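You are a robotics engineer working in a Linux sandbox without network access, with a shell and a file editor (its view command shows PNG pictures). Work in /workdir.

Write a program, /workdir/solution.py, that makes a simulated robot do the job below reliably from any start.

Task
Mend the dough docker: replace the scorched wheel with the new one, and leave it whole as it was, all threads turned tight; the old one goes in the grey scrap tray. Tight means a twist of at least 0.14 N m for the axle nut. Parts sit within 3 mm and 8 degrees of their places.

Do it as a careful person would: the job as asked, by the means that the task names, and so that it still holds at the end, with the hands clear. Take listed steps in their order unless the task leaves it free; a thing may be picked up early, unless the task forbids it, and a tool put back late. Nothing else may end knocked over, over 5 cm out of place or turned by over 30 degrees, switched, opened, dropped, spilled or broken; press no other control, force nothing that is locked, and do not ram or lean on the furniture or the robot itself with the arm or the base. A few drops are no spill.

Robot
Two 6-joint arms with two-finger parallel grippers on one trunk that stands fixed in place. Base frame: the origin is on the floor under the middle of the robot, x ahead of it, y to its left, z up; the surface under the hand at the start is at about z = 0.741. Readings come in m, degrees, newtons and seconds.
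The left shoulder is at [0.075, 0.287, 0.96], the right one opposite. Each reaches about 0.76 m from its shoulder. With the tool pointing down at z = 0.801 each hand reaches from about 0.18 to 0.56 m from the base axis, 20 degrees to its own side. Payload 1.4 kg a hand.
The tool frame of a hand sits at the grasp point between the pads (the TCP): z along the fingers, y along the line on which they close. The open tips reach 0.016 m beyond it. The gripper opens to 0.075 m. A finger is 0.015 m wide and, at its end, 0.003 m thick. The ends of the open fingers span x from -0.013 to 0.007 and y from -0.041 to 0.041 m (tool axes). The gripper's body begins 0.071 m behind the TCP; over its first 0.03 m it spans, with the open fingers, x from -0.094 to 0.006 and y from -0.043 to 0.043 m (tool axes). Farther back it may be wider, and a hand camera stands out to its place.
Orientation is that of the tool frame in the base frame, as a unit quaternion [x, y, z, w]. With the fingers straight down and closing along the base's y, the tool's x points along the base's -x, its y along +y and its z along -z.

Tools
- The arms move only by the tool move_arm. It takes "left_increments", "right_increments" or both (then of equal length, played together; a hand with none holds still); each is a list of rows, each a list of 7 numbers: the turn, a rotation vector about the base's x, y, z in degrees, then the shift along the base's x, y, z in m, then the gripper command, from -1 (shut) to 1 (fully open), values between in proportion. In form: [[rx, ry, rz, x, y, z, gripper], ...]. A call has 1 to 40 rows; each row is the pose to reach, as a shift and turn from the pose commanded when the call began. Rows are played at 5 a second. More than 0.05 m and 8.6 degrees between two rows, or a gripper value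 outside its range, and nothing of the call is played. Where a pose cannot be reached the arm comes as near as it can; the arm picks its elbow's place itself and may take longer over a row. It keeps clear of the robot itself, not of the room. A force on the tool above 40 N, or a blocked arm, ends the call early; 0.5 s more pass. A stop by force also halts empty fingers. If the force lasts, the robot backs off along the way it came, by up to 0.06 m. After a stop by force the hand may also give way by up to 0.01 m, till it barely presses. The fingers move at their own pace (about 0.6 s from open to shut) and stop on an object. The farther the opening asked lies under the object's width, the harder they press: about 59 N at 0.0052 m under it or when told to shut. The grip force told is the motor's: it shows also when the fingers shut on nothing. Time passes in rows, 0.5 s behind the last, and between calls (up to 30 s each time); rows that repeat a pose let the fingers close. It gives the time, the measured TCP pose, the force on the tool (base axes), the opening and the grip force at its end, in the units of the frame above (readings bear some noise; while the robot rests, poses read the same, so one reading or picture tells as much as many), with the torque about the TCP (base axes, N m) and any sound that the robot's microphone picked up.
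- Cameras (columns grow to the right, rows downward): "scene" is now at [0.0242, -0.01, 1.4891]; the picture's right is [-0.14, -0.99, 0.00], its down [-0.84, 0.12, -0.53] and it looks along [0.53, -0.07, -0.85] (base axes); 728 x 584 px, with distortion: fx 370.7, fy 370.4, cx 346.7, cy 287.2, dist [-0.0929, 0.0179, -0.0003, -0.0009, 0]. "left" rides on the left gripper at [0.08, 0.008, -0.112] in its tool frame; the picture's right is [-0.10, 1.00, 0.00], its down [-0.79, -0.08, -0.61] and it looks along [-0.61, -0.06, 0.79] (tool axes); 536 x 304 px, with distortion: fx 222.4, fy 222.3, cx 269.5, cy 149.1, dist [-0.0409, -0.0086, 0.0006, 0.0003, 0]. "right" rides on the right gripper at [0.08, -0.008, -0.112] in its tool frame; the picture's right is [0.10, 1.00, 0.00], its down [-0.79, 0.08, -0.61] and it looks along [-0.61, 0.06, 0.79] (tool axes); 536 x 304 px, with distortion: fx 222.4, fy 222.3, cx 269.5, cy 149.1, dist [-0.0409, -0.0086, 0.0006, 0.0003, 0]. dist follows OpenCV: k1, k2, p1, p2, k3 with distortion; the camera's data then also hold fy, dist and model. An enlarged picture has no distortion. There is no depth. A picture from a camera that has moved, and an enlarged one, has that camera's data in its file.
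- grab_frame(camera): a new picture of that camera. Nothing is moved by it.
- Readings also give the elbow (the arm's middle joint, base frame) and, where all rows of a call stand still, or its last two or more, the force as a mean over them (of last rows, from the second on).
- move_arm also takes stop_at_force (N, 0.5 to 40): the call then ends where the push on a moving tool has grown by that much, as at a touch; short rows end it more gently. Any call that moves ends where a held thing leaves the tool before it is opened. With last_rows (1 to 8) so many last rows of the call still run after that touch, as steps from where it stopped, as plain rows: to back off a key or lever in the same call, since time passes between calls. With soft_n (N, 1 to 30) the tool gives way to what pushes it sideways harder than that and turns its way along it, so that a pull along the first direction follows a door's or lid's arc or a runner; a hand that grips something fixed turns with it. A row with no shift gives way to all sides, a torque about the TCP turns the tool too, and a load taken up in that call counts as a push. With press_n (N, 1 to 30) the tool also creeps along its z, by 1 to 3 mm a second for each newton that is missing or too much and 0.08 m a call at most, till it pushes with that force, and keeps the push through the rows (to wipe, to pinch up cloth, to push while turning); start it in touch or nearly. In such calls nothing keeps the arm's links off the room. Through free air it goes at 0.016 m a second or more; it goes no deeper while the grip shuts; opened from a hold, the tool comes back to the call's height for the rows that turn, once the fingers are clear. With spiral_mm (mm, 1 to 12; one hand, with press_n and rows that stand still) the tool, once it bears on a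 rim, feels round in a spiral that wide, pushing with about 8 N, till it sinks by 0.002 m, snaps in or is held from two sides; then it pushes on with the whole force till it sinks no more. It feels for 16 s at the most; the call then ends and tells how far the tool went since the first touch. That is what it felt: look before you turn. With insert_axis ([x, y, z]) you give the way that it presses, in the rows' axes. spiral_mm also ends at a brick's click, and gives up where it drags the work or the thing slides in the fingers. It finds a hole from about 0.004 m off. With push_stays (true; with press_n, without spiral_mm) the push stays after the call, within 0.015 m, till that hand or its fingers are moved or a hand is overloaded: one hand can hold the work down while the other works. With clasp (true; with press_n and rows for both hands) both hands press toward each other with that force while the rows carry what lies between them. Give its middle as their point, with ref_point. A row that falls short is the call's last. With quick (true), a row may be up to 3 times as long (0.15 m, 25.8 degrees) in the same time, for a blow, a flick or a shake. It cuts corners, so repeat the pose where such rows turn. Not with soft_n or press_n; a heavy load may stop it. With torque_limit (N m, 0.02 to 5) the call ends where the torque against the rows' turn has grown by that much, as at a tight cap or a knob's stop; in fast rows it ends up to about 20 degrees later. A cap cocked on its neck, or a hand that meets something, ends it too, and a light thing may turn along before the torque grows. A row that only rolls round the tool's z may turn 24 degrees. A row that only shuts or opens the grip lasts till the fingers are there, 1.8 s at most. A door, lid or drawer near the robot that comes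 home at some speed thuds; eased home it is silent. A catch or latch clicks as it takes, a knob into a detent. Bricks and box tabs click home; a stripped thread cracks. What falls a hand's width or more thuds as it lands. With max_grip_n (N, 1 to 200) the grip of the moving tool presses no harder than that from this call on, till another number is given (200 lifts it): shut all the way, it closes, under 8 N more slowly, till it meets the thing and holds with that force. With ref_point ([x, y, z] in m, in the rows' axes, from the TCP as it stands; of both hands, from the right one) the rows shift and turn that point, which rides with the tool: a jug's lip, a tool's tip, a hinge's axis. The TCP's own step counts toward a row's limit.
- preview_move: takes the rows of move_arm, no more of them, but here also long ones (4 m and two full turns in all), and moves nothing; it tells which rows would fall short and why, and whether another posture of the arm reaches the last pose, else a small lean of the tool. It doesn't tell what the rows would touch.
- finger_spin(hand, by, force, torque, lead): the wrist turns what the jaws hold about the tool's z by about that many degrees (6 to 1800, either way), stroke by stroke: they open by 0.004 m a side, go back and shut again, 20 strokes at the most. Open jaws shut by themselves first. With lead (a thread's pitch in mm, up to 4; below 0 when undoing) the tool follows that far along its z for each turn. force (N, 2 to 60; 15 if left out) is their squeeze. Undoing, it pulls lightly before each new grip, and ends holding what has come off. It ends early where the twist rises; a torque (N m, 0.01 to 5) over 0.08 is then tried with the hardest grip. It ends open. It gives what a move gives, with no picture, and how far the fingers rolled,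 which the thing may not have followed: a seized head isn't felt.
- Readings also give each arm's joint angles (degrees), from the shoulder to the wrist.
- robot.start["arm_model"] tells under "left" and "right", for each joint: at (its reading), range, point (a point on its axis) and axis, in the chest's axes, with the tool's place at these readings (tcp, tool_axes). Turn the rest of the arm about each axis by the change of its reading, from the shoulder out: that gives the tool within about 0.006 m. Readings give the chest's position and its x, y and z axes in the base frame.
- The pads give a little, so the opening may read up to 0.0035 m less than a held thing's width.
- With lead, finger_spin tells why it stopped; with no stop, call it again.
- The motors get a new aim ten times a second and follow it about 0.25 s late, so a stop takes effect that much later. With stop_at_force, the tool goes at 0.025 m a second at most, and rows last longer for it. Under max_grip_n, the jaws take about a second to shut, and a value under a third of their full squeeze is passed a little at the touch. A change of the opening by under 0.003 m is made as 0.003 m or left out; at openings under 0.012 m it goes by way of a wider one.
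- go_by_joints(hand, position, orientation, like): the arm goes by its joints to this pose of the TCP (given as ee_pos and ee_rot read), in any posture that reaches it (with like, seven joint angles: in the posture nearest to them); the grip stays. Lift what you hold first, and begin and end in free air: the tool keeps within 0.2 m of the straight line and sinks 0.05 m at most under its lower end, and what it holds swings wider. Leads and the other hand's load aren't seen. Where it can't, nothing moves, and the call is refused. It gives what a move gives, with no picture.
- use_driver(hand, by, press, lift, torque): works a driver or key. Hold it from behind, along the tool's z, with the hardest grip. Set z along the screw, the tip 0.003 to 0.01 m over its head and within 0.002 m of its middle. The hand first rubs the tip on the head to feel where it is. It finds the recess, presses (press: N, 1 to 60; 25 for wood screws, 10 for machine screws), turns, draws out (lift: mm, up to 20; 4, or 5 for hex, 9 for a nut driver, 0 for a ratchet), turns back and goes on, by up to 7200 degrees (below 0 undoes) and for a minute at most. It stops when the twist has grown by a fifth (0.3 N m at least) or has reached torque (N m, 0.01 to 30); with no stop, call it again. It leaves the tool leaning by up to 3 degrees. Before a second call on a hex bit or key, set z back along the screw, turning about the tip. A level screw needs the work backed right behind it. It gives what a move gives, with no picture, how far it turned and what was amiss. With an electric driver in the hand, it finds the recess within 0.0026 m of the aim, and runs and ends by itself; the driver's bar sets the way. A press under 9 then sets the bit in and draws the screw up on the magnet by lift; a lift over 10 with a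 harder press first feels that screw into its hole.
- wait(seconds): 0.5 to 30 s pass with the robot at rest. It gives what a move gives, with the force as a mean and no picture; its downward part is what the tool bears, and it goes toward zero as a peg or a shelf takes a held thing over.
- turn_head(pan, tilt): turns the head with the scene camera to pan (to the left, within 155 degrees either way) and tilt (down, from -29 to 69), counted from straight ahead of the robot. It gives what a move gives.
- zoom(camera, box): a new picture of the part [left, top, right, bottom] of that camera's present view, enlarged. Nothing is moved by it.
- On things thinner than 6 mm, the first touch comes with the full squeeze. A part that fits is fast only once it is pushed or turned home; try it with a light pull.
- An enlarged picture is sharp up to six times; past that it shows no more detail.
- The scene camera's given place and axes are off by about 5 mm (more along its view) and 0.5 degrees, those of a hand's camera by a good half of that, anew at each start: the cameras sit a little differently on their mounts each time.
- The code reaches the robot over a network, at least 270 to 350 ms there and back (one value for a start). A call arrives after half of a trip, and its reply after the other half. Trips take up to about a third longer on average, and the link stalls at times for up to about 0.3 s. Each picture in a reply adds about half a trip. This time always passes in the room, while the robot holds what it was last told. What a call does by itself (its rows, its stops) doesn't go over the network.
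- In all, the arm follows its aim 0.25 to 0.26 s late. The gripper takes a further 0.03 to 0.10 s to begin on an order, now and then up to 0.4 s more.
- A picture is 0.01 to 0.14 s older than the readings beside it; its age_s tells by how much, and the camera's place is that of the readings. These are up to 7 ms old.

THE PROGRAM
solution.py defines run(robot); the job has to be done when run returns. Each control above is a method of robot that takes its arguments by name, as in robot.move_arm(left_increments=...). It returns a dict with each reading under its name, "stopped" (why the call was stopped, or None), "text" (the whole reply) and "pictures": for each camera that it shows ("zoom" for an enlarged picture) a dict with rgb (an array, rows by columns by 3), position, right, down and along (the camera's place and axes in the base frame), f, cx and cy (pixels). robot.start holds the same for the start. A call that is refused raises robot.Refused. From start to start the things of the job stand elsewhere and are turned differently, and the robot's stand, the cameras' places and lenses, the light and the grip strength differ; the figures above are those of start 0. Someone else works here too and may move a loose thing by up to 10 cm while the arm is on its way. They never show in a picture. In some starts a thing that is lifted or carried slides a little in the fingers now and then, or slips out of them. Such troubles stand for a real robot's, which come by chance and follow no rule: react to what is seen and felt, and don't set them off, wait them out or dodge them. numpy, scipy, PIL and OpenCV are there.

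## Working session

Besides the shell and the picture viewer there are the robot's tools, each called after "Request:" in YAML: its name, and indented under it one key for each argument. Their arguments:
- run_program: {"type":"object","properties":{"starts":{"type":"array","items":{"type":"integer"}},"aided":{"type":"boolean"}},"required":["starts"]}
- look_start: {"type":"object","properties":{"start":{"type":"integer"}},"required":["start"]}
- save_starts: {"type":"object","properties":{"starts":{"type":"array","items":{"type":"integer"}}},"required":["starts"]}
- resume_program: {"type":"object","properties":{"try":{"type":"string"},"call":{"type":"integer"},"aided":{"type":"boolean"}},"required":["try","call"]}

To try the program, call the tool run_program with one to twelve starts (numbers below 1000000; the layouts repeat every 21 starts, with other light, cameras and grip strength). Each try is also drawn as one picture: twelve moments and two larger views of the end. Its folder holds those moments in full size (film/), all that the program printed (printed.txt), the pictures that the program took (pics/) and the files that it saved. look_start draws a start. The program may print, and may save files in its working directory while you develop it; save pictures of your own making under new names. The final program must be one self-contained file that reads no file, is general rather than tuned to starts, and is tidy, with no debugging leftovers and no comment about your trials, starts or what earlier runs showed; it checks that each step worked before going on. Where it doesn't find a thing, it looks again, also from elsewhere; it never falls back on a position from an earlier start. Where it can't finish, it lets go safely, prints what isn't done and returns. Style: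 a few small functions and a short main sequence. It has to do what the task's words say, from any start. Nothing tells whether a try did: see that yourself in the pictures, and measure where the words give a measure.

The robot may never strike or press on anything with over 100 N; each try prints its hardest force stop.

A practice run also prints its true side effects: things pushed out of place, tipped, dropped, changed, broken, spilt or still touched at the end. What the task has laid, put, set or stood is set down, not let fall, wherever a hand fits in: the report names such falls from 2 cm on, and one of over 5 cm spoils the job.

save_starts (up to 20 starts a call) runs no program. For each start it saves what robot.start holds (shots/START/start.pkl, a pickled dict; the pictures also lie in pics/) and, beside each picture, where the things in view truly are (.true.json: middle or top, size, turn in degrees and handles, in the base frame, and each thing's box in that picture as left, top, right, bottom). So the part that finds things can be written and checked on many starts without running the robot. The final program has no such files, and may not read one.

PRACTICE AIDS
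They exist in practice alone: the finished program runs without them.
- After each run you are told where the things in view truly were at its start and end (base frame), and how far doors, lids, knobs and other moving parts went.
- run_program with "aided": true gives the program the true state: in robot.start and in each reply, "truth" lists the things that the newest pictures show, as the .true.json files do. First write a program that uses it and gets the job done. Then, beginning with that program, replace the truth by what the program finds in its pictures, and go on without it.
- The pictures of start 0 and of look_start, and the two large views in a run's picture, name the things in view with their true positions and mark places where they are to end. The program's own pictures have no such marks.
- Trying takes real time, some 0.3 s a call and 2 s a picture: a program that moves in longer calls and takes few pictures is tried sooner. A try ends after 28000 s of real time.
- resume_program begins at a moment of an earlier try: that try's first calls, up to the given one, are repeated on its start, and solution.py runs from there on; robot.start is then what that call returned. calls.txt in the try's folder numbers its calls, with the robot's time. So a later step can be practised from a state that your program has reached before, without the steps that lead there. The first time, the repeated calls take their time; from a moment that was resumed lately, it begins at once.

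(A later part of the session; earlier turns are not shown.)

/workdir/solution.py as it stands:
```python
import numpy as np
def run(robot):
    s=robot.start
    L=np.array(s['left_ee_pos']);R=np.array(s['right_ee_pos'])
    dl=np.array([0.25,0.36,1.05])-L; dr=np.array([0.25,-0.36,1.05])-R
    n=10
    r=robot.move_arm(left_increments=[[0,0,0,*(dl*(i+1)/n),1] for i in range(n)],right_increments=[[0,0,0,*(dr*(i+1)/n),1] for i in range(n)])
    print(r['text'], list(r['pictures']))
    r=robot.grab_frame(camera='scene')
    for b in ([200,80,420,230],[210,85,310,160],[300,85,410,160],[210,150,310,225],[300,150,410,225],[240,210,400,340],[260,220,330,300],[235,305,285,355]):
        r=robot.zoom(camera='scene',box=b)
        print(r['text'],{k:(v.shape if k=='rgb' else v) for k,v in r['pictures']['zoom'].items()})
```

```bash
cd /workdir; ls runs/003_start1 runs/003_start1/pics runs/003_start1/film; cat runs/003_start1/calls.txt; head -30 runs/003_start1/printed.txt
```

```text
runs/003_start1:
calls.txt
film
film.png
pics
printed.txt
solution.py

runs/003_start1/film:
00_0s.png
01_0s.png
02_0s.png
03_2s.png
04_2s.png
05_2s.png
06_2s.png
07_2s.png
08_2s.png
09_6s.png
10_6s.png
11_6s.png

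runs/003_start1/pics:
000_left.json
000_left.png
000_right.json
000_right.png
000_scene.json
000_scene.png
002_scene.json
002_scene.png
003_zoom.json
003_zoom.png
004_zoom.json
004_zoom.png
005_zoom.json
005_zoom.png
006_zoom.json
006_zoom.png
007_zoom.json
007_zoom.png
008_zoom.json
008_zoom.png
009_zoom.json
009_zoom.png
010_zoom.json
010_zoom.png
1 1.5 s move_arm
2 1.8 s grab_frame
3 2.3 s zoom
4 2.8 s zoom
5 3.3 s zoom
6 3.8 s zoom
7 4.3 s zoom
8 4.8 s zoom
9 5.3 s zoom
10 5.8 s zoom
clock: 1.5
left_ee_pos: [0.2867, 0.3249, 1.0351]
left_ee_rot: [-0.001, 1.0, 0.003, 0.004]
left_ft_force: [1.5, 0.2, 0.8]
left_moment: [0.01, -0.01, -0.01]
left_width: 0.075
left_finger_force: 0.1
left_joint angles: [-5.1, 0.6, 0.0, 91.3, 87.5, 90.4, -4.9]
left_elbow: [0.0832, 0.3019, 1.224]
right_ee_pos: [0.2476, -0.193, 1.0337]
right_ee_rot: [-0.002, 1.0, 0.004, 0.001]
right_ft_force: [-0.5, 1.3, 1.0]
right_moment: [-0.01, -0.01, 0.02]
right_width: 0.075
right_finger_force: 0.0
right_joint angles: [24.6, -2.8, 0.0, 95.0, 87.5, 89.7, 24.4]
right_elbow: [0.0658, -0.2971, 1.224]
right hand out of reach, approached as far as the arm can: row 4 (row 4: joint 4 at its end (1 is at the shoulder); short by 0.024 m and 0.0 degrees)
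left joints allow a turn about the tool's z of: [0.0, 0.0]
right joints allow a turn about the tool's z of: [40.0, -100.0]
chest position: [-0.0001, 0.0001, 0.96]
chest axes: [[1.0, 0.0, 0.0], [0.0, 1.0, 0.0], [0.0, 0.0, 1.0]]
head pan, tilt: [-8.9, 57.8] []
3.20 times; it has an f, cx and cy of its own {'position': array([ 0.0242, -0.011 ,  1.4892]), 'right': array([-0.1549, -0.9879,  0.    ]), 'down': array([-0.8359,  0.1311, -0.5329]), 'along': array([ 0.5265, -0.0826, -0.8462]), 'f': 1273.7, 'cx': 486.3, 'cy': 726.2, 'age_s': 0.109, 'rgb': (581, 728, 3)}
6.98 times; it has an f, cx and cy of its own {'position': array([ 0.0242, -0.011 ,  1.4892]), 'right': array([-0.1549, -0.9879,  0.    ]), 'down': array([-0.8359,  0.1311, -0.5329]), 'along': array([ 0.5265, -0.0826, -0.8462]), 'f': 2781.2, 'cx': 986.4, 'cy': 1470.3, 'age_s': 0.108, 'rgb': (581, 728, 3)}
6.45 times; it has an f, cx and cy of its own {'position': array([ 0.0242, -0.011 ,  1.4892]), 'right': array([-0.1549, -0.9879,  0.    ]), 'down': array([-0.8359,  0.1311, -0.5329]), 'along': array([ 0.5265, -0.0826, -0.8462]), 'f': 2566.8, 'cx': 308.1, 'cy': 1374.2, 'age_s': 0.12, 'rgb': (581, 728, 3)}
7.09 times; it has an f, cx and cy of its own {'position': array([ 0.0242, -0.011 ,  1.4892]), 'right': array([-0.1549, -0.9879,  0.    ]), 'down': array([-0.8359,  0.1311, -0.5329]), 'along': array([ 0.5265, -0.0826, -0.8462]), 'f': 2822.6, 'cx': 988.8, 'cy': 1008.6, 'age_s': 0.098, 'rgb': (581, 728, 3)}
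6.53 times; it has an f, cx and cy of its own {'position': array([ 0.0242, -0.011 ,  1.4892]), 'right': array([-0.1549, -0.9879,  0.    ]), 'down': array([-0.8359,  0.1311, -0.5329]), 'along': array([ 0.5265, -0.0826, -0.8462]), 'f': 2599.9, 'cx': 308.3, 'cy': 948.2, 'age_s': 0.097, 'rgb': (581, 728, 3)}
4.43 times; it has an f, cx and cy of its own {'position': array([ 0.0242, -0.011 ,  1.4892]), 'right': array([-0.1549, -0.9879,  0.    ]), 'down': array([-0.8359,  0.1311, -0.5329]), 'along': array([ 0.5265, -0.0826, -0.8462]), 'f': 1762.4, 'cx': 483.5, 'cy': 345.3, 'age_s': 0.116, 'rgb': (581, 728, 3)}
7.21 times; it has an f, cx and cy of its own {'position': array([ 0.0242, -0.011 ,  1.4892]), 'right': array([-0.1549, -0.9879,  0.    ]), 'down': array([-0.8359,  0.1311, -0.5329]), 'along': array([ 0.5265, -0.0826, -0.8462]), 'f': 2870.5, 'cx': 738.6, 'cy': 487.9, 'age_s': 0.114, 'rgb': (581, 728, 3)}
```

View /workdir/runs/003_start1/film.png

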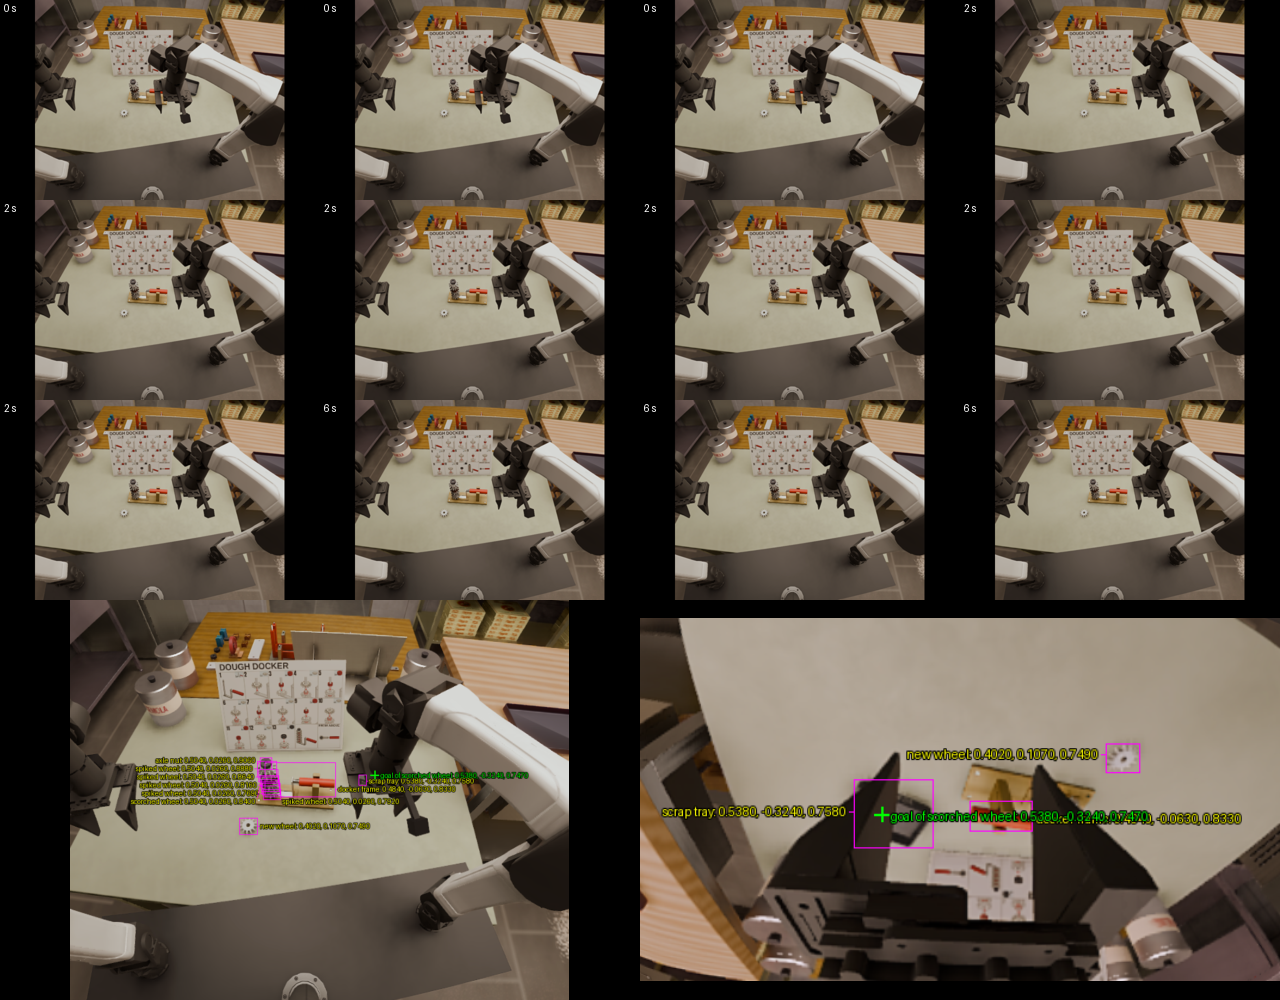

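View /workdir/runs/003_start1/pics/003_zoom.png

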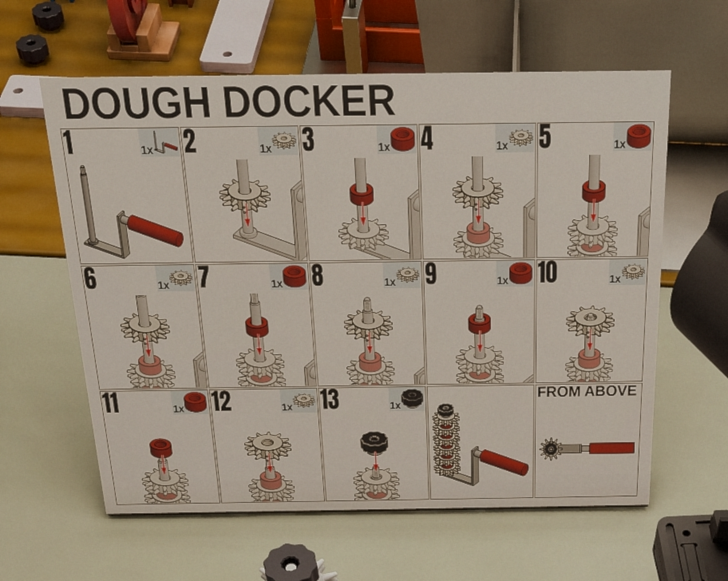

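View /workdir/runs/003_start1/pics/008_zoom.png

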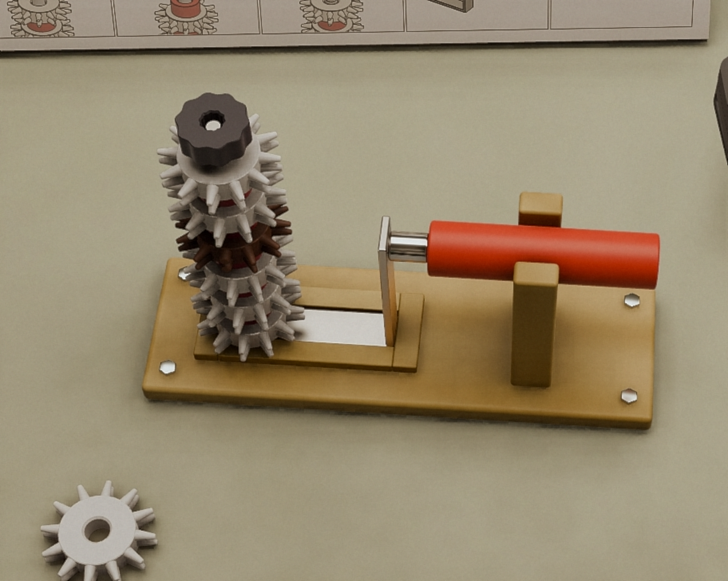

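View /workdir/runs/003_start1/pics/009_zoom.png

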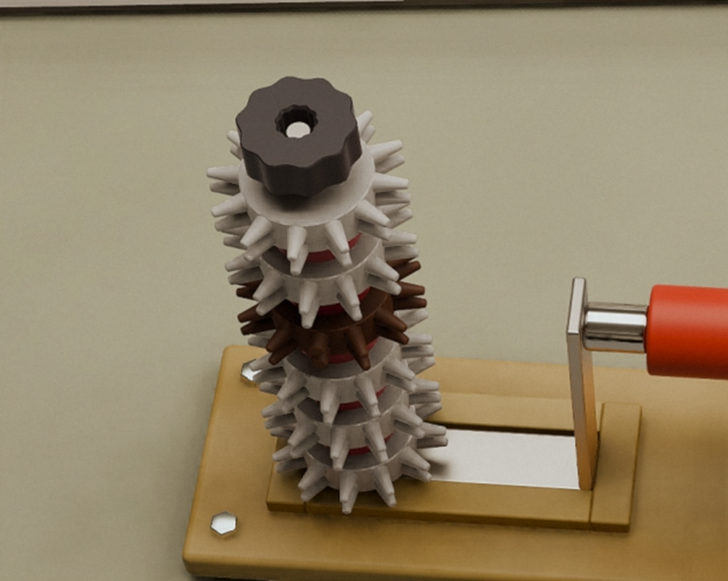

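View /workdir/runs/003_start1/pics/010_zoom.png

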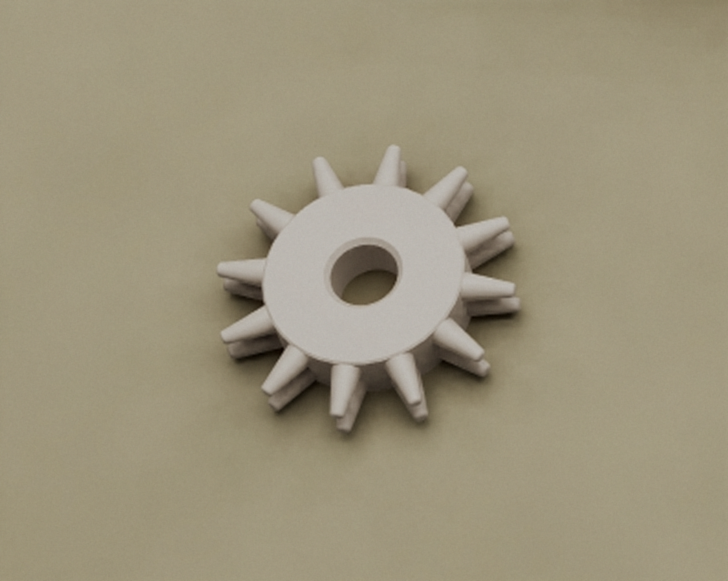

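View /workdir/runs/003_start1/pics/007_zoom.png

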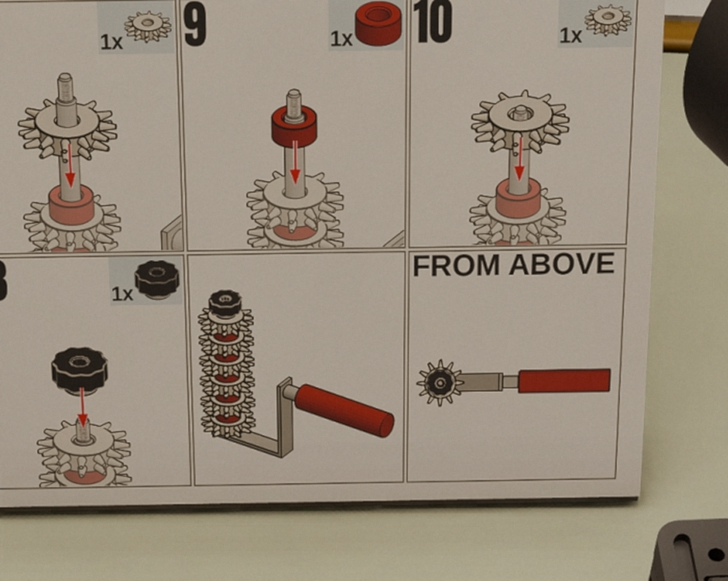

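View /workdir/runs/003_start1/pics/004_zoom.png

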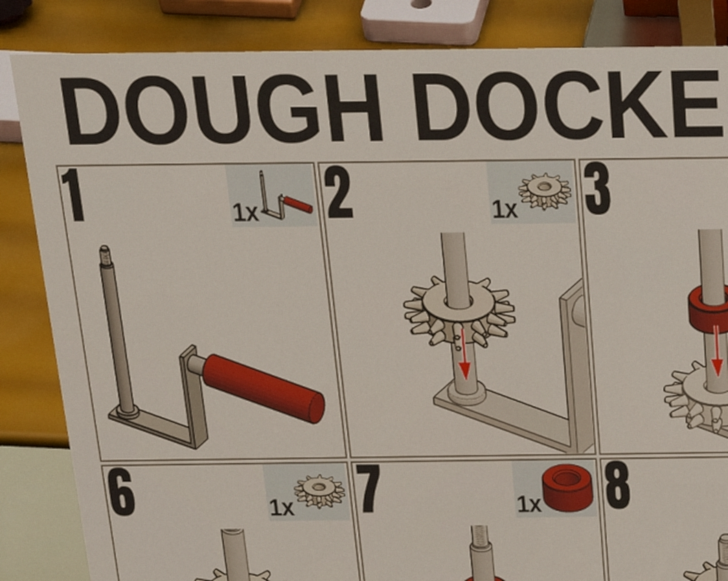

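```bash
mkdir -p /workdir/dev; cd /workdir/dev; cat > kin.py <<'E'
import numpy as np, pickle, json
from scipy.spatial.transform import Rotation as Rot
from scipy.optimize import least_squares
class Chain:
    def __init__(s,start,hand):
        m=start['arm_model'][hand]; k=[0,1,3,4,5,6]
        C=np.array(start['chest axes']).T; c=np.array(start['chest position'])
        s.at=np.radians(np.array(m['at'])[k]); s.rng=np.radians(np.array(m['range'])[k])
        s.pt=np.array(m['point'])[k]@C.T+c; s.ax=np.array(m['axis'])[k]@C.T
        s.ax/=np.linalg.norm(s.ax,axis=1)[:,None]
        s.tcp=C@np.array(m['tcp'])+c; s.R=Rot.from_matrix(C@np.array(m['tool_axes']).T).as_matrix()
    def fk(s,q,full=False):
        R=np.eye(3);t=np.zeros(3);P=[];A=[]
        for i in range(6):
            P.append(R@s.pt[i]+t);A.append(R@s.ax[i])
            Ri=Rot.from_rotvec(s.ax[i]*(q[i]-s.at[i])).as_matrix()
            t=t+R@(s.pt[i]-Ri@s.pt[i]);R=R@Ri
        if full: return R@s.tcp+t,R@s.R,np.array(P),np.array(A)
        return R@s.tcp+t,R@s.R
    def ik(s,p,R,q0=None,margin=0):
        q=s.at.copy() if q0 is None else q0.copy()
        lo=s.rng[:,0]+np.radians(margin);hi=s.rng[:,1]-np.radians(margin)
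        for it in range(60):
            pp,RR,P,A=s.fk(q,True)
            e=np.r_[p-pp,0.2*Rot.from_matrix(R@RR.T).as_rotvec()]
            if np.linalg.norm(e)<1e-5:break
            J=np.vstack([np.cross(A,pp-P).T,0.2*A.T])
            dq=J.T@np.linalg.solve(J@J.T+1e-4*np.eye(6),e)
            dq*=min(1,0.4/np.abs(dq).max())
            q=np.clip(q+dq,lo,hi)
        return q,np.linalg.norm(e)
def tool(yaw,pitch=0):
    # yaw: heading of tool -x (deg); pitch: fingers lean outward along heading
    R0=np.array([[-1,0,0],[0,1,0],[0,0,-1.]])
    return Rot.from_euler('z',yaw,degrees=True).as_matrix()@Rot.from_euler('y',-pitch,degrees=True).as_matrix()@R0
def load(s):
    d=pickle.load(open(f'/workdir/shots/{s}/start.pkl','rb'))
    T={}
    for c in ['scene','left','right']:
        for t in json.load(open(f'/workdir/shots/{s}/pics/000_{c}.true.json'))['things']:
            T[t['name']]=t
    return d,T
if __name__=='__main__':
    d,T=load(1)
    for h in('left','right'):
        c=Chain(d,h)
        p,R,P,A=c.fk(np.radians([0,0,90,90,90,0]),True)
        print(np.round(P,4),np.round(A,3),p,np.round(R,3),sep='\n')
    for s in range(20):
        d,T=load(s); n=np.array(T['axle nut']['centre'])
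        for h in('left','right'):
            c=Chain(d,h); v=n-c.pt[0]; az=np.degrees(np.arctan2(v[1],v[0]))
            out=[]
            for dz in (0.012,0.035):
                ok=[r for r in range(-120,121,10) if c.ik(n+[0,0,dz],tool(az+r))[1]<1e-3]
                out.append(''.join('#' if r in ok else '.' for r in range(-120,121,10)))
            pm=next((p for p in range(0,90,2) if c.ik(n+[0,0,0.035],tool(az,p))[1]<1e-3),None)
            print(s,h[0],'r=%.3f'%np.hypot(*v[:2]),*out,'min pitch',pm)
E
python3 kin.py
```

```text
[[0.0599 0.3001 0.9191]
 [0.0799 0.3    0.96  ]
 [0.0799 0.3    1.224 ]
 [0.3249 0.3001 1.284 ]
 [0.3644 0.3001 1.21  ]
 [0.325  0.3002 1.1747]]
[[ 0.  0. -1.]
 [-0.  1.  0.]
 [-0.  1.  0.]
 [-0.  1.  0.]
 [ 1.  0.  0.]
 [-0. -0.  1.]]
[0.28092548 0.30010129 1.04368994]
[[-1.  0.  0.]
 [ 0.  1.  0.]
 [-0.  0. -1.]]
[[ 0.0599 -0.2999  0.9191]
 [ 0.0799 -0.2999  0.96  ]
 [ 0.0799 -0.2999  1.224 ]
 [ 0.3249 -0.2999  1.284 ]
 [ 0.3644 -0.2999  1.21  ]
 [ 0.3249 -0.2999  1.1747]]
[[ 0.  0.  1.]
 [ 0.  1.  0.]
 [ 0.  1.  0.]
 [ 0.  1. -0.]
 [-1.  0.  0.]
 [-0. -0. -1.]]
[ 0.28090663 -0.29994416  1.0437114 ]
[[-1. -0. -0.]
 [-0.  1. -0.]
 [ 0. -0. -1.]]
0 l r=0.514 ......................... ......................... min pitch 18
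0 r r=0.546 ......................... ......................... min pitch 24
1 l r=0.522 ......................... ......................... min pitch 20
1 r r=0.551 ......................... ......................... min pitch 26
2 l r=0.498 #.......................# ......................... min pitch 14
2 r r=0.583 ......................... ......................... min pitch 34
3 l r=0.484 ####.................#### ##.....................## min pitch 10
3 r r=0.601 ......................... ......................... min pitch 36
4 l r=0.472 ######.............###### ####.................#### min pitch 8
4 r r=0.562 ......................... ......................... min pitch 28
5 l r=0.500 ##.....................## ......................... min pitch 14
5 r r=0.650 ......................... ......................... min pitch 48
6 l r=0.469 ######.............###### ###...................### min pitch 8
6 r r=0.608 ......................... ......................... min pitch 38
7 l r=0.429 ######################### ######################### min pitch 0
7 r r=0.589 ......................... ......................... min pitch 34
8 l r=0.383 ######################### ######################### min pitch 0
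8 r r=0.688 ......................... ......................... min pitch 56
9 l r=0.470 ######.............###### ####.................#### min pitch 8
9 r r=0.601 ......................... ......................... min pitch 36
10 l r=0.446 ############.############ #######...........####### min pitch 4
10 r r=0.585 ......................... ......................... min pitch 32
11 l r=0.480 ####.................#### ##.....................## min pitch 10
11 r r=0.725 ......................... ......................... min pitch 68
12 l r=0.520 ......................... ......................... min pitch 20
12 r r=0.600 ......................... ......................... min pitch 36
13 l r=0.484 ####.................#### ##.....................## min pitch 10
13 r r=0.587 ......................... ......................... min pitch 32
14 l r=0.512 #.......................# ......................... min pitch 16
14 r r=0.607 ......................... ......................... min pitch 38
15 l r=0.374 ######################### ######################### min pitch 0
15 r r=0.717 ......................... ......................... min pitch 64
16 l r=0.468 ######.............###### ####.................#### min pitch 8
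16 r r=0.651 ......................... ......................... min pitch 48
17 l r=0.484 ####.................#### #.......................# min pitch 12
17 r r=0.716 ......................... ......................... min pitch 64
18 l r=0.475 ######.............###### ####.................#### min pitch 8
18 r r=0.660 ......................... ......................... min pitch 48
19 l r=0.385 ######################### ######################### min pitch 0
19 r r=0.670 ......................... ......................... min pitch 52
```

```bash
cd /workdir/dev; cat > reach.py <<'E'
from kin import *
def rng(c,p,pitch,az,margin=2):
    ok=[]
    for r in range(-100,101,10):
        q,e=c.ik(p,tool(az+r,pitch),np.radians([0,30,70,60,90,0]),margin)
        ok.append('#' if e<1e-3 else '.')
    return ''.join(ok)
for s in range(20):
    d,T=load(s); n=np.array(T['axle nut']['centre'])
    c=Chain(d,'left'); cr=Chain(d,'right')
    v=n-c.pt[0]; az=np.degrees(np.arctan2(v[1],v[0]))
    print(s,'r=%.3f az %4.0f'%(np.hypot(*v[:2]),az),*[rng(c,n+[0,0,dz],p,az) for p in (30,40) for dz in (0.015,0.06)])
print()
for s in range(20):
    d,T=load(s)
    out=[]
    for name,dz in(('new wheel',0.01),('scrap tray',0.04)):
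        if name not in T: continue
        n=np.array(T[name]['centre'])
        for h in('left','right'):
            c=Chain(d,h);v=n-c.pt[0]; az=np.degrees(np.arctan2(v[1],v[0]))
            ok=[p for p in range(0,91,5) if c.ik(n+[0,0,dz],tool(az,p),np.radians([0,30,70,60,90,0]),2)[1]<1e-3]
            out.append('%s %s r=%.3f %s'%(name,h[0],np.hypot(*v[:2]),(min(ok),max(ok)) if ok else None))
    print(s,' | '.join(out))
E
time python3 reach.py
```

```text
0 r=0.514 az  -32 ...###############... .....###########..... ...###############... ....#############....
1 r=0.522 az  -32 ....#############.... .....###########..... ...###############... ....#############....
2 r=0.498 az  -27 ...###############... ....#############.... ...###############... ...###############...
3 r=0.484 az  -24 ..#################.. ...###############... ..#################.. ...###############...
4 r=0.472 az  -28 ..#################.. ...###############... ..#################.. ...###############...
5 r=0.500 az  -18 ...###############... ....#############.... ..#################.. ...###############...
6 r=0.469 az  -22 ..#################.. ...###############... ..#################.. ...###############...
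7 r=0.429 az  -22 ##################### ..#################.. .###################. ..#################..
8 r=0.383 az   -4 ##################### .###################. .###################. ..#################..
9 r=0.470 az  -23 .###################. ...###############... ..#################.. ..#################..
10 r=0.446 az  -24 .###################. ..#################.. .###################. ..#################..
11 r=0.480 az   -6 ..#################.. ...###############... ..#################.. ...###############...
12 r=0.520 az  -26 ....#############.... .....###########..... ...###############... ....#############....
13 r=0.484 az  -25 ..#################.. ...###############... ..#################.. ...###############...
14 r=0.512 az  -24 ...###############... ....#############.... ...###############... ...###############...
15 r=0.374 az    2 ##################### .###################. ##################### .###################.
16 r=0.468 az  -16 .###################. ...###############... ..#################.. ...###############...
17 r=0.484 az   -8 ..#################.. ...###############... ..#################.. ...###############...
18 r=0.475 az  -15 ..#################.. ...###############... ..#################.. ...###############...
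19 r=0.385 az   -7 ##################### .###################. ####################. ..#################..

0 new wheel l r=0.416 (0, 65) | new wheel r r=0.666 (45, 90) | scrap tray l r=0.675 (50, 90) | scrap tray r r=0.318 (0, 60)
1 new wheel l r=0.393 (0, 65) | new wheel r r=0.532 (10, 80)
2 new wheel l r=0.396 (0, 65) | new wheel r r=0.767 None | scrap tray l r=0.722 (60, 90) | scrap tray r r=0.417 (0, 70)
3 new wheel l r=0.310 (0, 55) | new wheel r r=0.604 (30, 90) | scrap tray l r=0.656 (40, 90) | scrap tray r r=0.377 (0, 65)
4 new wheel l r=0.386 (0, 65) | new wheel r r=0.729 (65, 90) | scrap tray l r=0.634 (35, 90) | scrap tray r r=0.354 (0, 65)
5 new wheel l r=0.585 (25, 85) | new wheel r r=0.709 (60, 90) | scrap tray l r=0.620 (35, 90) | scrap tray r r=0.411 (0, 70)
6 new wheel l r=0.341 (0, 60) | new wheel r r=0.626 (35, 90) | scrap tray l r=0.675 (50, 90) | scrap tray r r=0.453 (0, 75)
7 new wheel l r=0.540 (15, 80) | new wheel r r=0.632 (35, 90) | scrap tray l r=0.685 (50, 90) | scrap tray r r=0.607 (30, 90)
8 new wheel l r=0.350 (0, 60) | new wheel r r=0.484 (0, 75) | scrap tray l r=0.616 (35, 90) | scrap tray r r=0.556 (20, 85)
9 new wheel l r=0.423 (0, 65) | new wheel r r=0.793 None | scrap tray l r=0.664 (45, 90) | scrap tray r r=0.436 (0, 70)
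10 new wheel l r=0.551 (15, 80) | new wheel r r=0.684 (50, 90) | scrap tray l r=0.745 (70, 90) | scrap tray r r=0.571 (20, 85)
11 new wheel l r=0.333 (0, 60) | new wheel r r=0.743 (75, 90) | scrap tray l r=0.572 (20, 90) | scrap tray r r=0.447 (0, 75)
12 new wheel l r=0.412 (0, 65) | new wheel r r=0.635 (35, 90) | scrap tray l r=0.668 (45, 90) | scrap tray r r=0.407 (0, 70)
13 new wheel l r=0.389 (0, 65) | new wheel r r=0.593 (25, 90) | scrap tray l r=0.723 (60, 90) | scrap tray r r=0.462 (0, 75)
14 new wheel l r=0.448 (0, 70) | new wheel r r=0.536 (15, 80) | scrap tray l r=0.604 (30, 90) | scrap tray r r=0.310 (0, 60)
15 new wheel l r=0.415 (0, 65) | new wheel r r=0.831 None | scrap tray l r=0.515 (10, 80) | scrap tray r r=0.514 (10, 80)
16 new wheel l r=0.494 (5, 75) | new wheel r r=0.777 None | scrap tray l r=0.561 (20, 85) | scrap tray r r=0.410 (0, 70)
17 new wheel l r=0.403 (0, 65) | new wheel r r=0.831 None
18 new wheel l r=0.516 (10, 80) | new wheel r r=0.778 None | scrap tray l r=0.633 (35, 90) | scrap tray r r=0.448 (0, 75)
19 new wheel l r=0.206 (0, 30) | new wheel r r=0.603 (30, 90) | scrap tray l r=0.626 (35, 90) | scrap tray r r=0.549 (15, 85)
real	0m13.233s
user	0m12.954s
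sys	0m0.191s
```

```bash
cd /workdir/dev; python3 -c "
import cv2,numpy as np
ims=[cv2.resize(cv2.imread(f'../shots/{s}/pics/000_scene.png'),(364,292),interpolation=cv2.INTER_AREA) for s in range(20)]
cv2.imwrite('/tmp/m.png',np.vstack([np.hstack(ims[i*5:i*5+5]) for i in range(4)]))"
```

```text
(no output)
```

View /tmp/m.png

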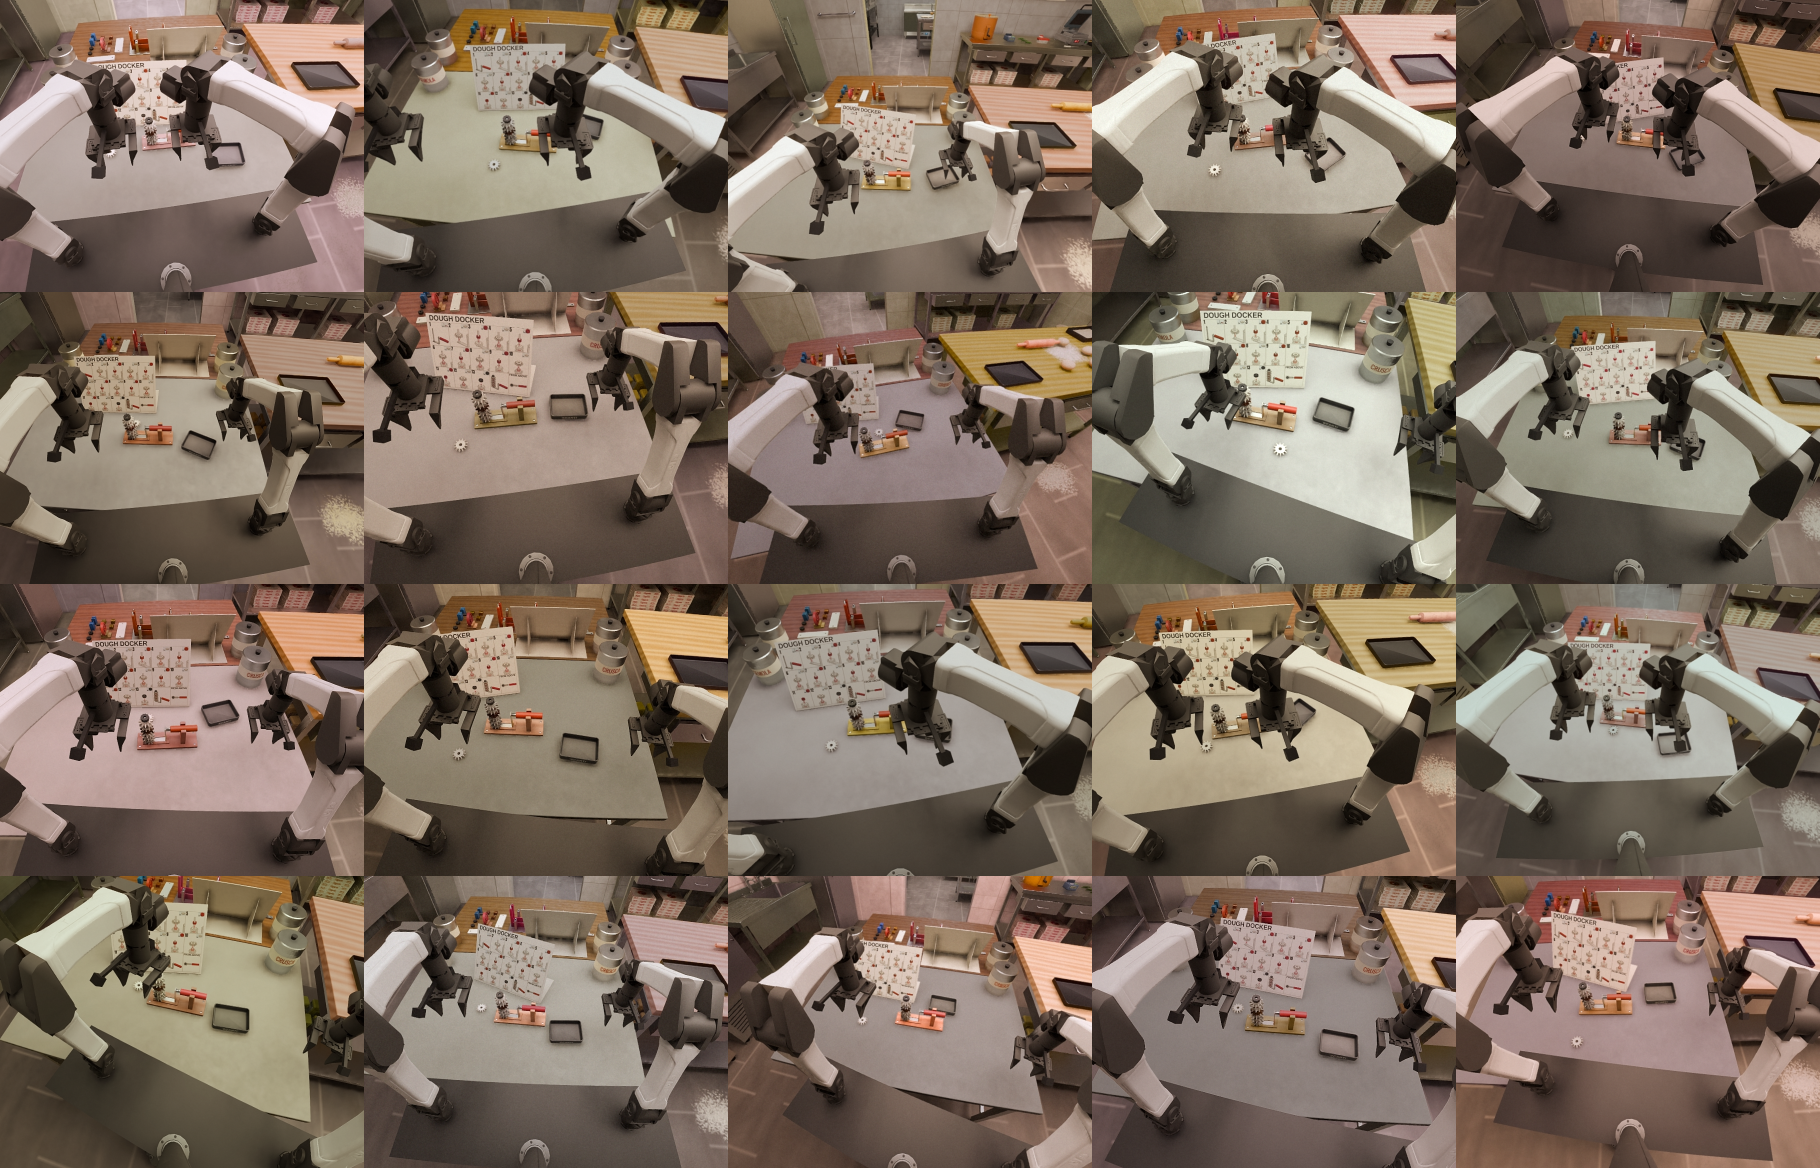

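```bash
cd /workdir/dev; cat > lib0.py <<'E'
import numpy as np, pickle
from scipy.spatial.transform import Rotation as Rot
np.set_printoptions(precision=4,suppress=True,linewidth=200)
def tool(yaw,pitch=0):
    R0=np.array([[-1,0,0],[0,1,0],[0,0,-1.]])
    return Rot.from_euler('z',yaw,degrees=True).as_matrix()@Rot.from_euler('y',-pitch,degrees=True).as_matrix()@R0
def rv(R): return np.degrees(Rot.from_matrix(R).as_rotvec())
def rm(v): return Rot.from_rotvec(np.radians(v)).as_matrix()
LOG=[]
def log(tag,r,**k):
    LOG.append(dict(tag=tag,r={a:b for a,b in r.items() if a!='pictures'},pics={c:{a:b for a,b in p.items() if a!='rgb'} for c,p in r.get('pictures',{}).items()},**k))
    pickle.dump(LOG,open('log.pkl','wb'))
class Arm:
    def __init__(s,robot,h):
        s.robot=robot;s.h=h;s.read(robot.start);s.cp=s.p.copy();s.cR=s.R.copy();s.g=min(1,robot.start[h+'_width']/0.0375-1)
    def read(s,r):
        s.r=r;s.p=np.array(r[s.h+'_ee_pos']);s.R=Rot.from_quat(r[s.h+'_ee_rot']).as_matrix();s.w=r[s.h+'_width'];s.F=np.array(r[s.h+'_ft_force']);s.M=np.array(r[s.h+'_moment'])
    def to(s,p=None,R=None,g=None,step=0.025,astep=6,hold=0,tag='',**kw):
        p=s.cp if p is None else np.array(p);R=s.cR if R is None else R
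        if g is not None:s.g=g
        d=p-s.cp;w=rv(R@s.cR.T)
        n=int(min(40-hold,max(1,np.ceil(np.linalg.norm(d)/step),np.ceil(np.linalg.norm(w)/astep))))
        rows=[[*(w*(i+1)/n),*(d*(i+1)/n),s.g] for i in range(n)];rows+=[rows[-1]]*hold
        r=s.robot.move_arm(**{s.h+'_increments':[[float(x) for x in q] for q in rows]},**kw)
        s.cp=p.copy();s.cR=R;s.read(r);s.show(tag);log('move',r,cp=s.cp,cR=s.cR,h=s.h);return r
    def show(s,tag=''):
        print(tag,s.h[0],'t=%.1f'%s.r['clock'],'p',s.p,'cmd-p mm',np.round((s.cp-s.p)*1e3,1),'rot',np.round(rv(s.cR@s.R.T),1),'F',s.F,'M',s.M,'w',s.w,s.r[s.h+'_finger_force'],s.r['stopped'] or '')
        ex=[l for l in s.r['text'].split('\n') if not l.startswith(('clock','left_','right_','chest','head'))]
        if ex:print('     ',ex)
    def settle(s,p,R,n=4,gain=1.0):
        for i in range(n):
            e=p-s.p;w=rv(R@s.R.T)
            if np.linalg.norm(e)<4e-4 and np.linalg.norm(w)<.4:break
            s.to(s.cp+gain*e,rm(gain*w)@s.cR,tag='  settle')
            print('        err',np.round((p-s.p)*1e3,1),np.round(rv(R@s.R.T),1))
def truth(r,name):
    return [t for t in (r['truth']['things'] if isinstance(r['truth'],dict) else r['truth']) if t['name']==name]
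def snap(robot,cam,box=None):
    r=robot.grab_frame(camera=cam) if box is None else robot.zoom(camera=cam,box=[int(b) for b in box])
    log('pic',r,cam=cam,box=box);return r
E
cat > e1.py <<'E'
def run(robot):
    print(robot.start['truth'])
    L=Arm(robot,'left');Rr=Arm(robot,'right')
    n=np.array(truth(robot.start,'axle nut')[0]['centre'])
    az=np.degrees(np.arctan2(n[1]-.3,n[0]-.06))
    R=tool(az,30)
    Rr.to([0.25,-0.25,0.96],tool(40,30))
    Rr.to([0.36,-0.17,0.96],tool(52,45))
    p=n-R[:,2]*0.09
    L.to(p,R);L.settle(p,R)
    snap(robot,'left');snap(robot,'scene');snap(robot,'right')
    snap(robot,'left',[200,90,340,230])
    p=n-R[:,2]*0.04
    L.to(p,R);L.settle(p,R)
    snap(robot,'left');snap(robot,'left',[190,90,350,200]);snap(robot,'right');snap(robot,'right',[200,80,340,200])
    p=n+[0,0,0.04]
    for a in (0,-40,40,0):
        R=tool(az+a,30);L.to(p+(L.cp-L.p),R);L.settle(p,R);snap(robot,'left')
    for d in ([.001,0,0],[.001,0,0],[.001,0,0],[.001,0,0],[-.001,0,0],[-.001,0,0],[-.001,0,0],[-.001,0,0],[-.001,0,0],[-.001,0,0],[0,0,.002],[0,0,.002],[0,0,.002],[0,0,.002],[0,0,-.002],[0,0,-.002],[0,0,-.002],[0,0,-.002],[0,0,-.002],[0,0,-.002],[0,.002,0],[0,.002,0],[0,.002,0],[0,.002,0],[0,-.002,0],[0,-.002,0],[0,-.002,0],[0,-.002,0],[0,-.002,0],[0,-.002,0]):
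        L.to(L.cp+d,tag=str(d))
    L.read(robot.wait(seconds=3));L.show('wait')
    L.to(g=-1);snap(robot,'left');snap(robot,'right',[200,60,340,180])
E
cat lib0.py e1.py > ../solution.py
```

```text
(no output)
```

Request:
run_program:
  starts: [1]
  aided: true

```text
start 1: the program ran to its end; ended at 85 s after 76 calls; force stops 0; side effects: none; picture: runs/004_start1/film.png
truly, at the start (base frame, m): spiked wheel middle [0.504, 0.026, 0.769], turned -103.0 degrees; spiked wheel middle [0.504, 0.026, 0.792], turned -103.0 degrees; spiked wheel middle [0.504, 0.026, 0.816], turned -103.0 degrees; new wheel middle [0.402, 0.107, 0.749], turned -163.0 degrees; spiked wheel middle [0.504, 0.026, 0.864], turned -103.0 degrees; spiked wheel middle [0.504, 0.026, 0.888], turned -103.0 degrees; axle nut middle [0.504, 0.026, 0.906], turned -103.0 degrees; scorched wheel middle [0.504, 0.026, 0.84], turned -103.0 degrees; grey scrap tray top [0.538, -0.324, 0.747], turned -119.0 degrees; docker frame middle [0.484, -0.063, 0.833], turned -103.0 degrees
truly, at the end (base frame, m): spiked wheel middle [0.504, 0.026, 0.769], turned -103.0 degrees; spiked wheel middle [0.504, 0.026, 0.792], turned -103.0 degrees; spacer middle [0.504, 0.026, 0.804], turned -103.0 degrees; spiked wheel middle [0.504, 0.026, 0.816], turned -103.0 degrees; spacer middle [0.504, 0.026, 0.828], turned -103.0 degrees; new wheel middle [0.402, 0.107, 0.749], turned -163.0 degrees; spacer middle [0.504, 0.026, 0.852], turned -103.0 degrees; spiked wheel middle [0.504, 0.026, 0.864], turned -103.0 degrees; spacer middle [0.504, 0.026, 0.876], turned -103.0 degrees; spiked wheel middle [0.504, 0.026, 0.888], turned -103.0 degrees; axle nut middle [0.504, 0.026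, 0.906], turned -103.0 degrees; scorched wheel middle [0.504, 0.026, 0.84], turned -103.0 degrees; grey scrap tray top [0.538, -0.324, 0.747], turned -119.0 degrees; docker frame middle [0.484, -0.063, 0.833], turned -103.0 degrees; docker leaflet middle [0.784, -0.046, 0.875], turned -97.0 degrees; scrap tray middle [0.538, -0.324, 0.758], turned -119.0 degrees
p mm [0.6 0.1 3.6] rot [-0.4 -0.4 -0.2] F [ 1.2 -0.2  0.6] M [ 0.05 -0.01  0.  ] w 0.075 0.1 
      ["left joints allow a turn about the tool's z of: [120.0, -120.0]"]
[0, 0.002, 0] l t=70.5 p [0.5013 0.0295 0.9425] cmd-p mm [0.8 0.8 3.8] rot [-0.4 -0.5 -0.2] F [-2.1  1.2  0.4] M [-0.01  0.03  0.04] w 0.075 0.0 
      ["left joints allow a turn about the tool's z of: [120.0, -120.0]"]
[0, 0.002, 0] l t=71.5 p [0.5022 0.0314 0.9417] cmd-p mm [-0.1  0.9  4.6] rot [-0.4 -0.4 -0.2] F [ 1.4  0.1 -0.6] M [-0.01  0.    0.02] w 0.075 0.0 
      ["left joints allow a turn about the tool's z of: [120.0, -120.0]"]
[0, 0.002, 0] l t=72.6 p [0.5018 0.0333 0.9423] cmd-p mm [0.3 1.  4. ] rot [-0.4 -0.4 -0.3] F [ 2.1 -0.9  0. ] M [ 0.04  0.01 -0.01] w 0.075 0.0 
      ["left joints allow a turn about the tool's z of: [120.0, -120.0]"]
[0, -0.002, 0] l t=73.6 p [0.5015 0.0329 0.942 ] cmd-p mm [ 0.6 -0.6  4.3] rot [-0.4 -0.4 -0.2] F [1.  0.5 0.3] M [0. 0. 0.] w 0.075 0.0 
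      ["left joints allow a turn about the tool's z of: [120.0, -120.0]"]
[0, -0.002, 0] l t=74.6 p [0.5019 0.0309 0.9442] cmd-p mm [ 0.2 -0.6  2.1] rot [-0.2 -0.2 -0.1] F [-1.7  1.4  0.1] M [ 0.02 -0.01 -0.01] w 0.075 0.0 
      ["left joints allow a turn about the tool's z of: [120.0, -120.0]"]
[0, -0.002, 0] l t=75.7 p [0.5024 0.0296 0.9456] cmd-p mm [-0.3 -1.3  0.7] rot [-0.1  0.2 -0.1] F [-0.8  2.1 -0.9] M [ 0.02 -0.01  0.02] w 0.075 0.1 
      ["left joints allow a turn about the tool's z of: [120.0, -120.0]"]
[0, -0.002, 0] l t=76.7 p [0.5034 0.0272 0.9482] cmd-p mm [-1.3 -0.9 -1.9] rot [ 0.1  0.4 -0.1] F [ 2.4 -1.4  1. ] M [ 0.    0.03 -0.06] w 0.075 0.1 
      ["left joints allow a turn about the tool's z of: [120.0, -120.0]"]
[0, -0.002, 0] l t=77.8 p [0.5021 0.0243 0.9477] cmd-p mm [ 0.   0.  -1.4] rot [0.2 0.2 0.1] F [-1.6  1.4  0.1] M [-0.03 -0.01 -0.02] w 0.075 0.0 
      ["left joints allow a turn about the tool's z of: [120.0, -120.0]"]
[0, -0.002, 0] l t=78.8 p [0.502  0.022  0.9473] cmd-p mm [ 0.1  0.3 -1. ] rot [0.3 0.2 0.1] F [-1.   1.6 -0.9] M [-0.05 -0.03 -0.06] w 0.075 0.1 
      ["left joints allow a turn about the tool's z of: [120.0, -120.0]"]
wait l t=82.6 p [0.502  0.0221 0.9475] cmd-p mm [ 0.1  0.2 -1.2] rot [0.3 0.2 0.1] F [-1.2  1.2 -0.9] M [-0.04 -0.02  0.  ] w 0.075 0.0 
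 l t=84.0 p [0.5019 0.0221 0.9474] cmd-p mm [ 0.2  0.2 -1.1] rot [0.2 0.1 0.1] F [-0.9  1.  -0.8] M [ 0.02 -0.01 -0.05] w 0.0 36.0 
      ["left joints allow a turn about the tool's z of: [120.0, -120.0]"]
```

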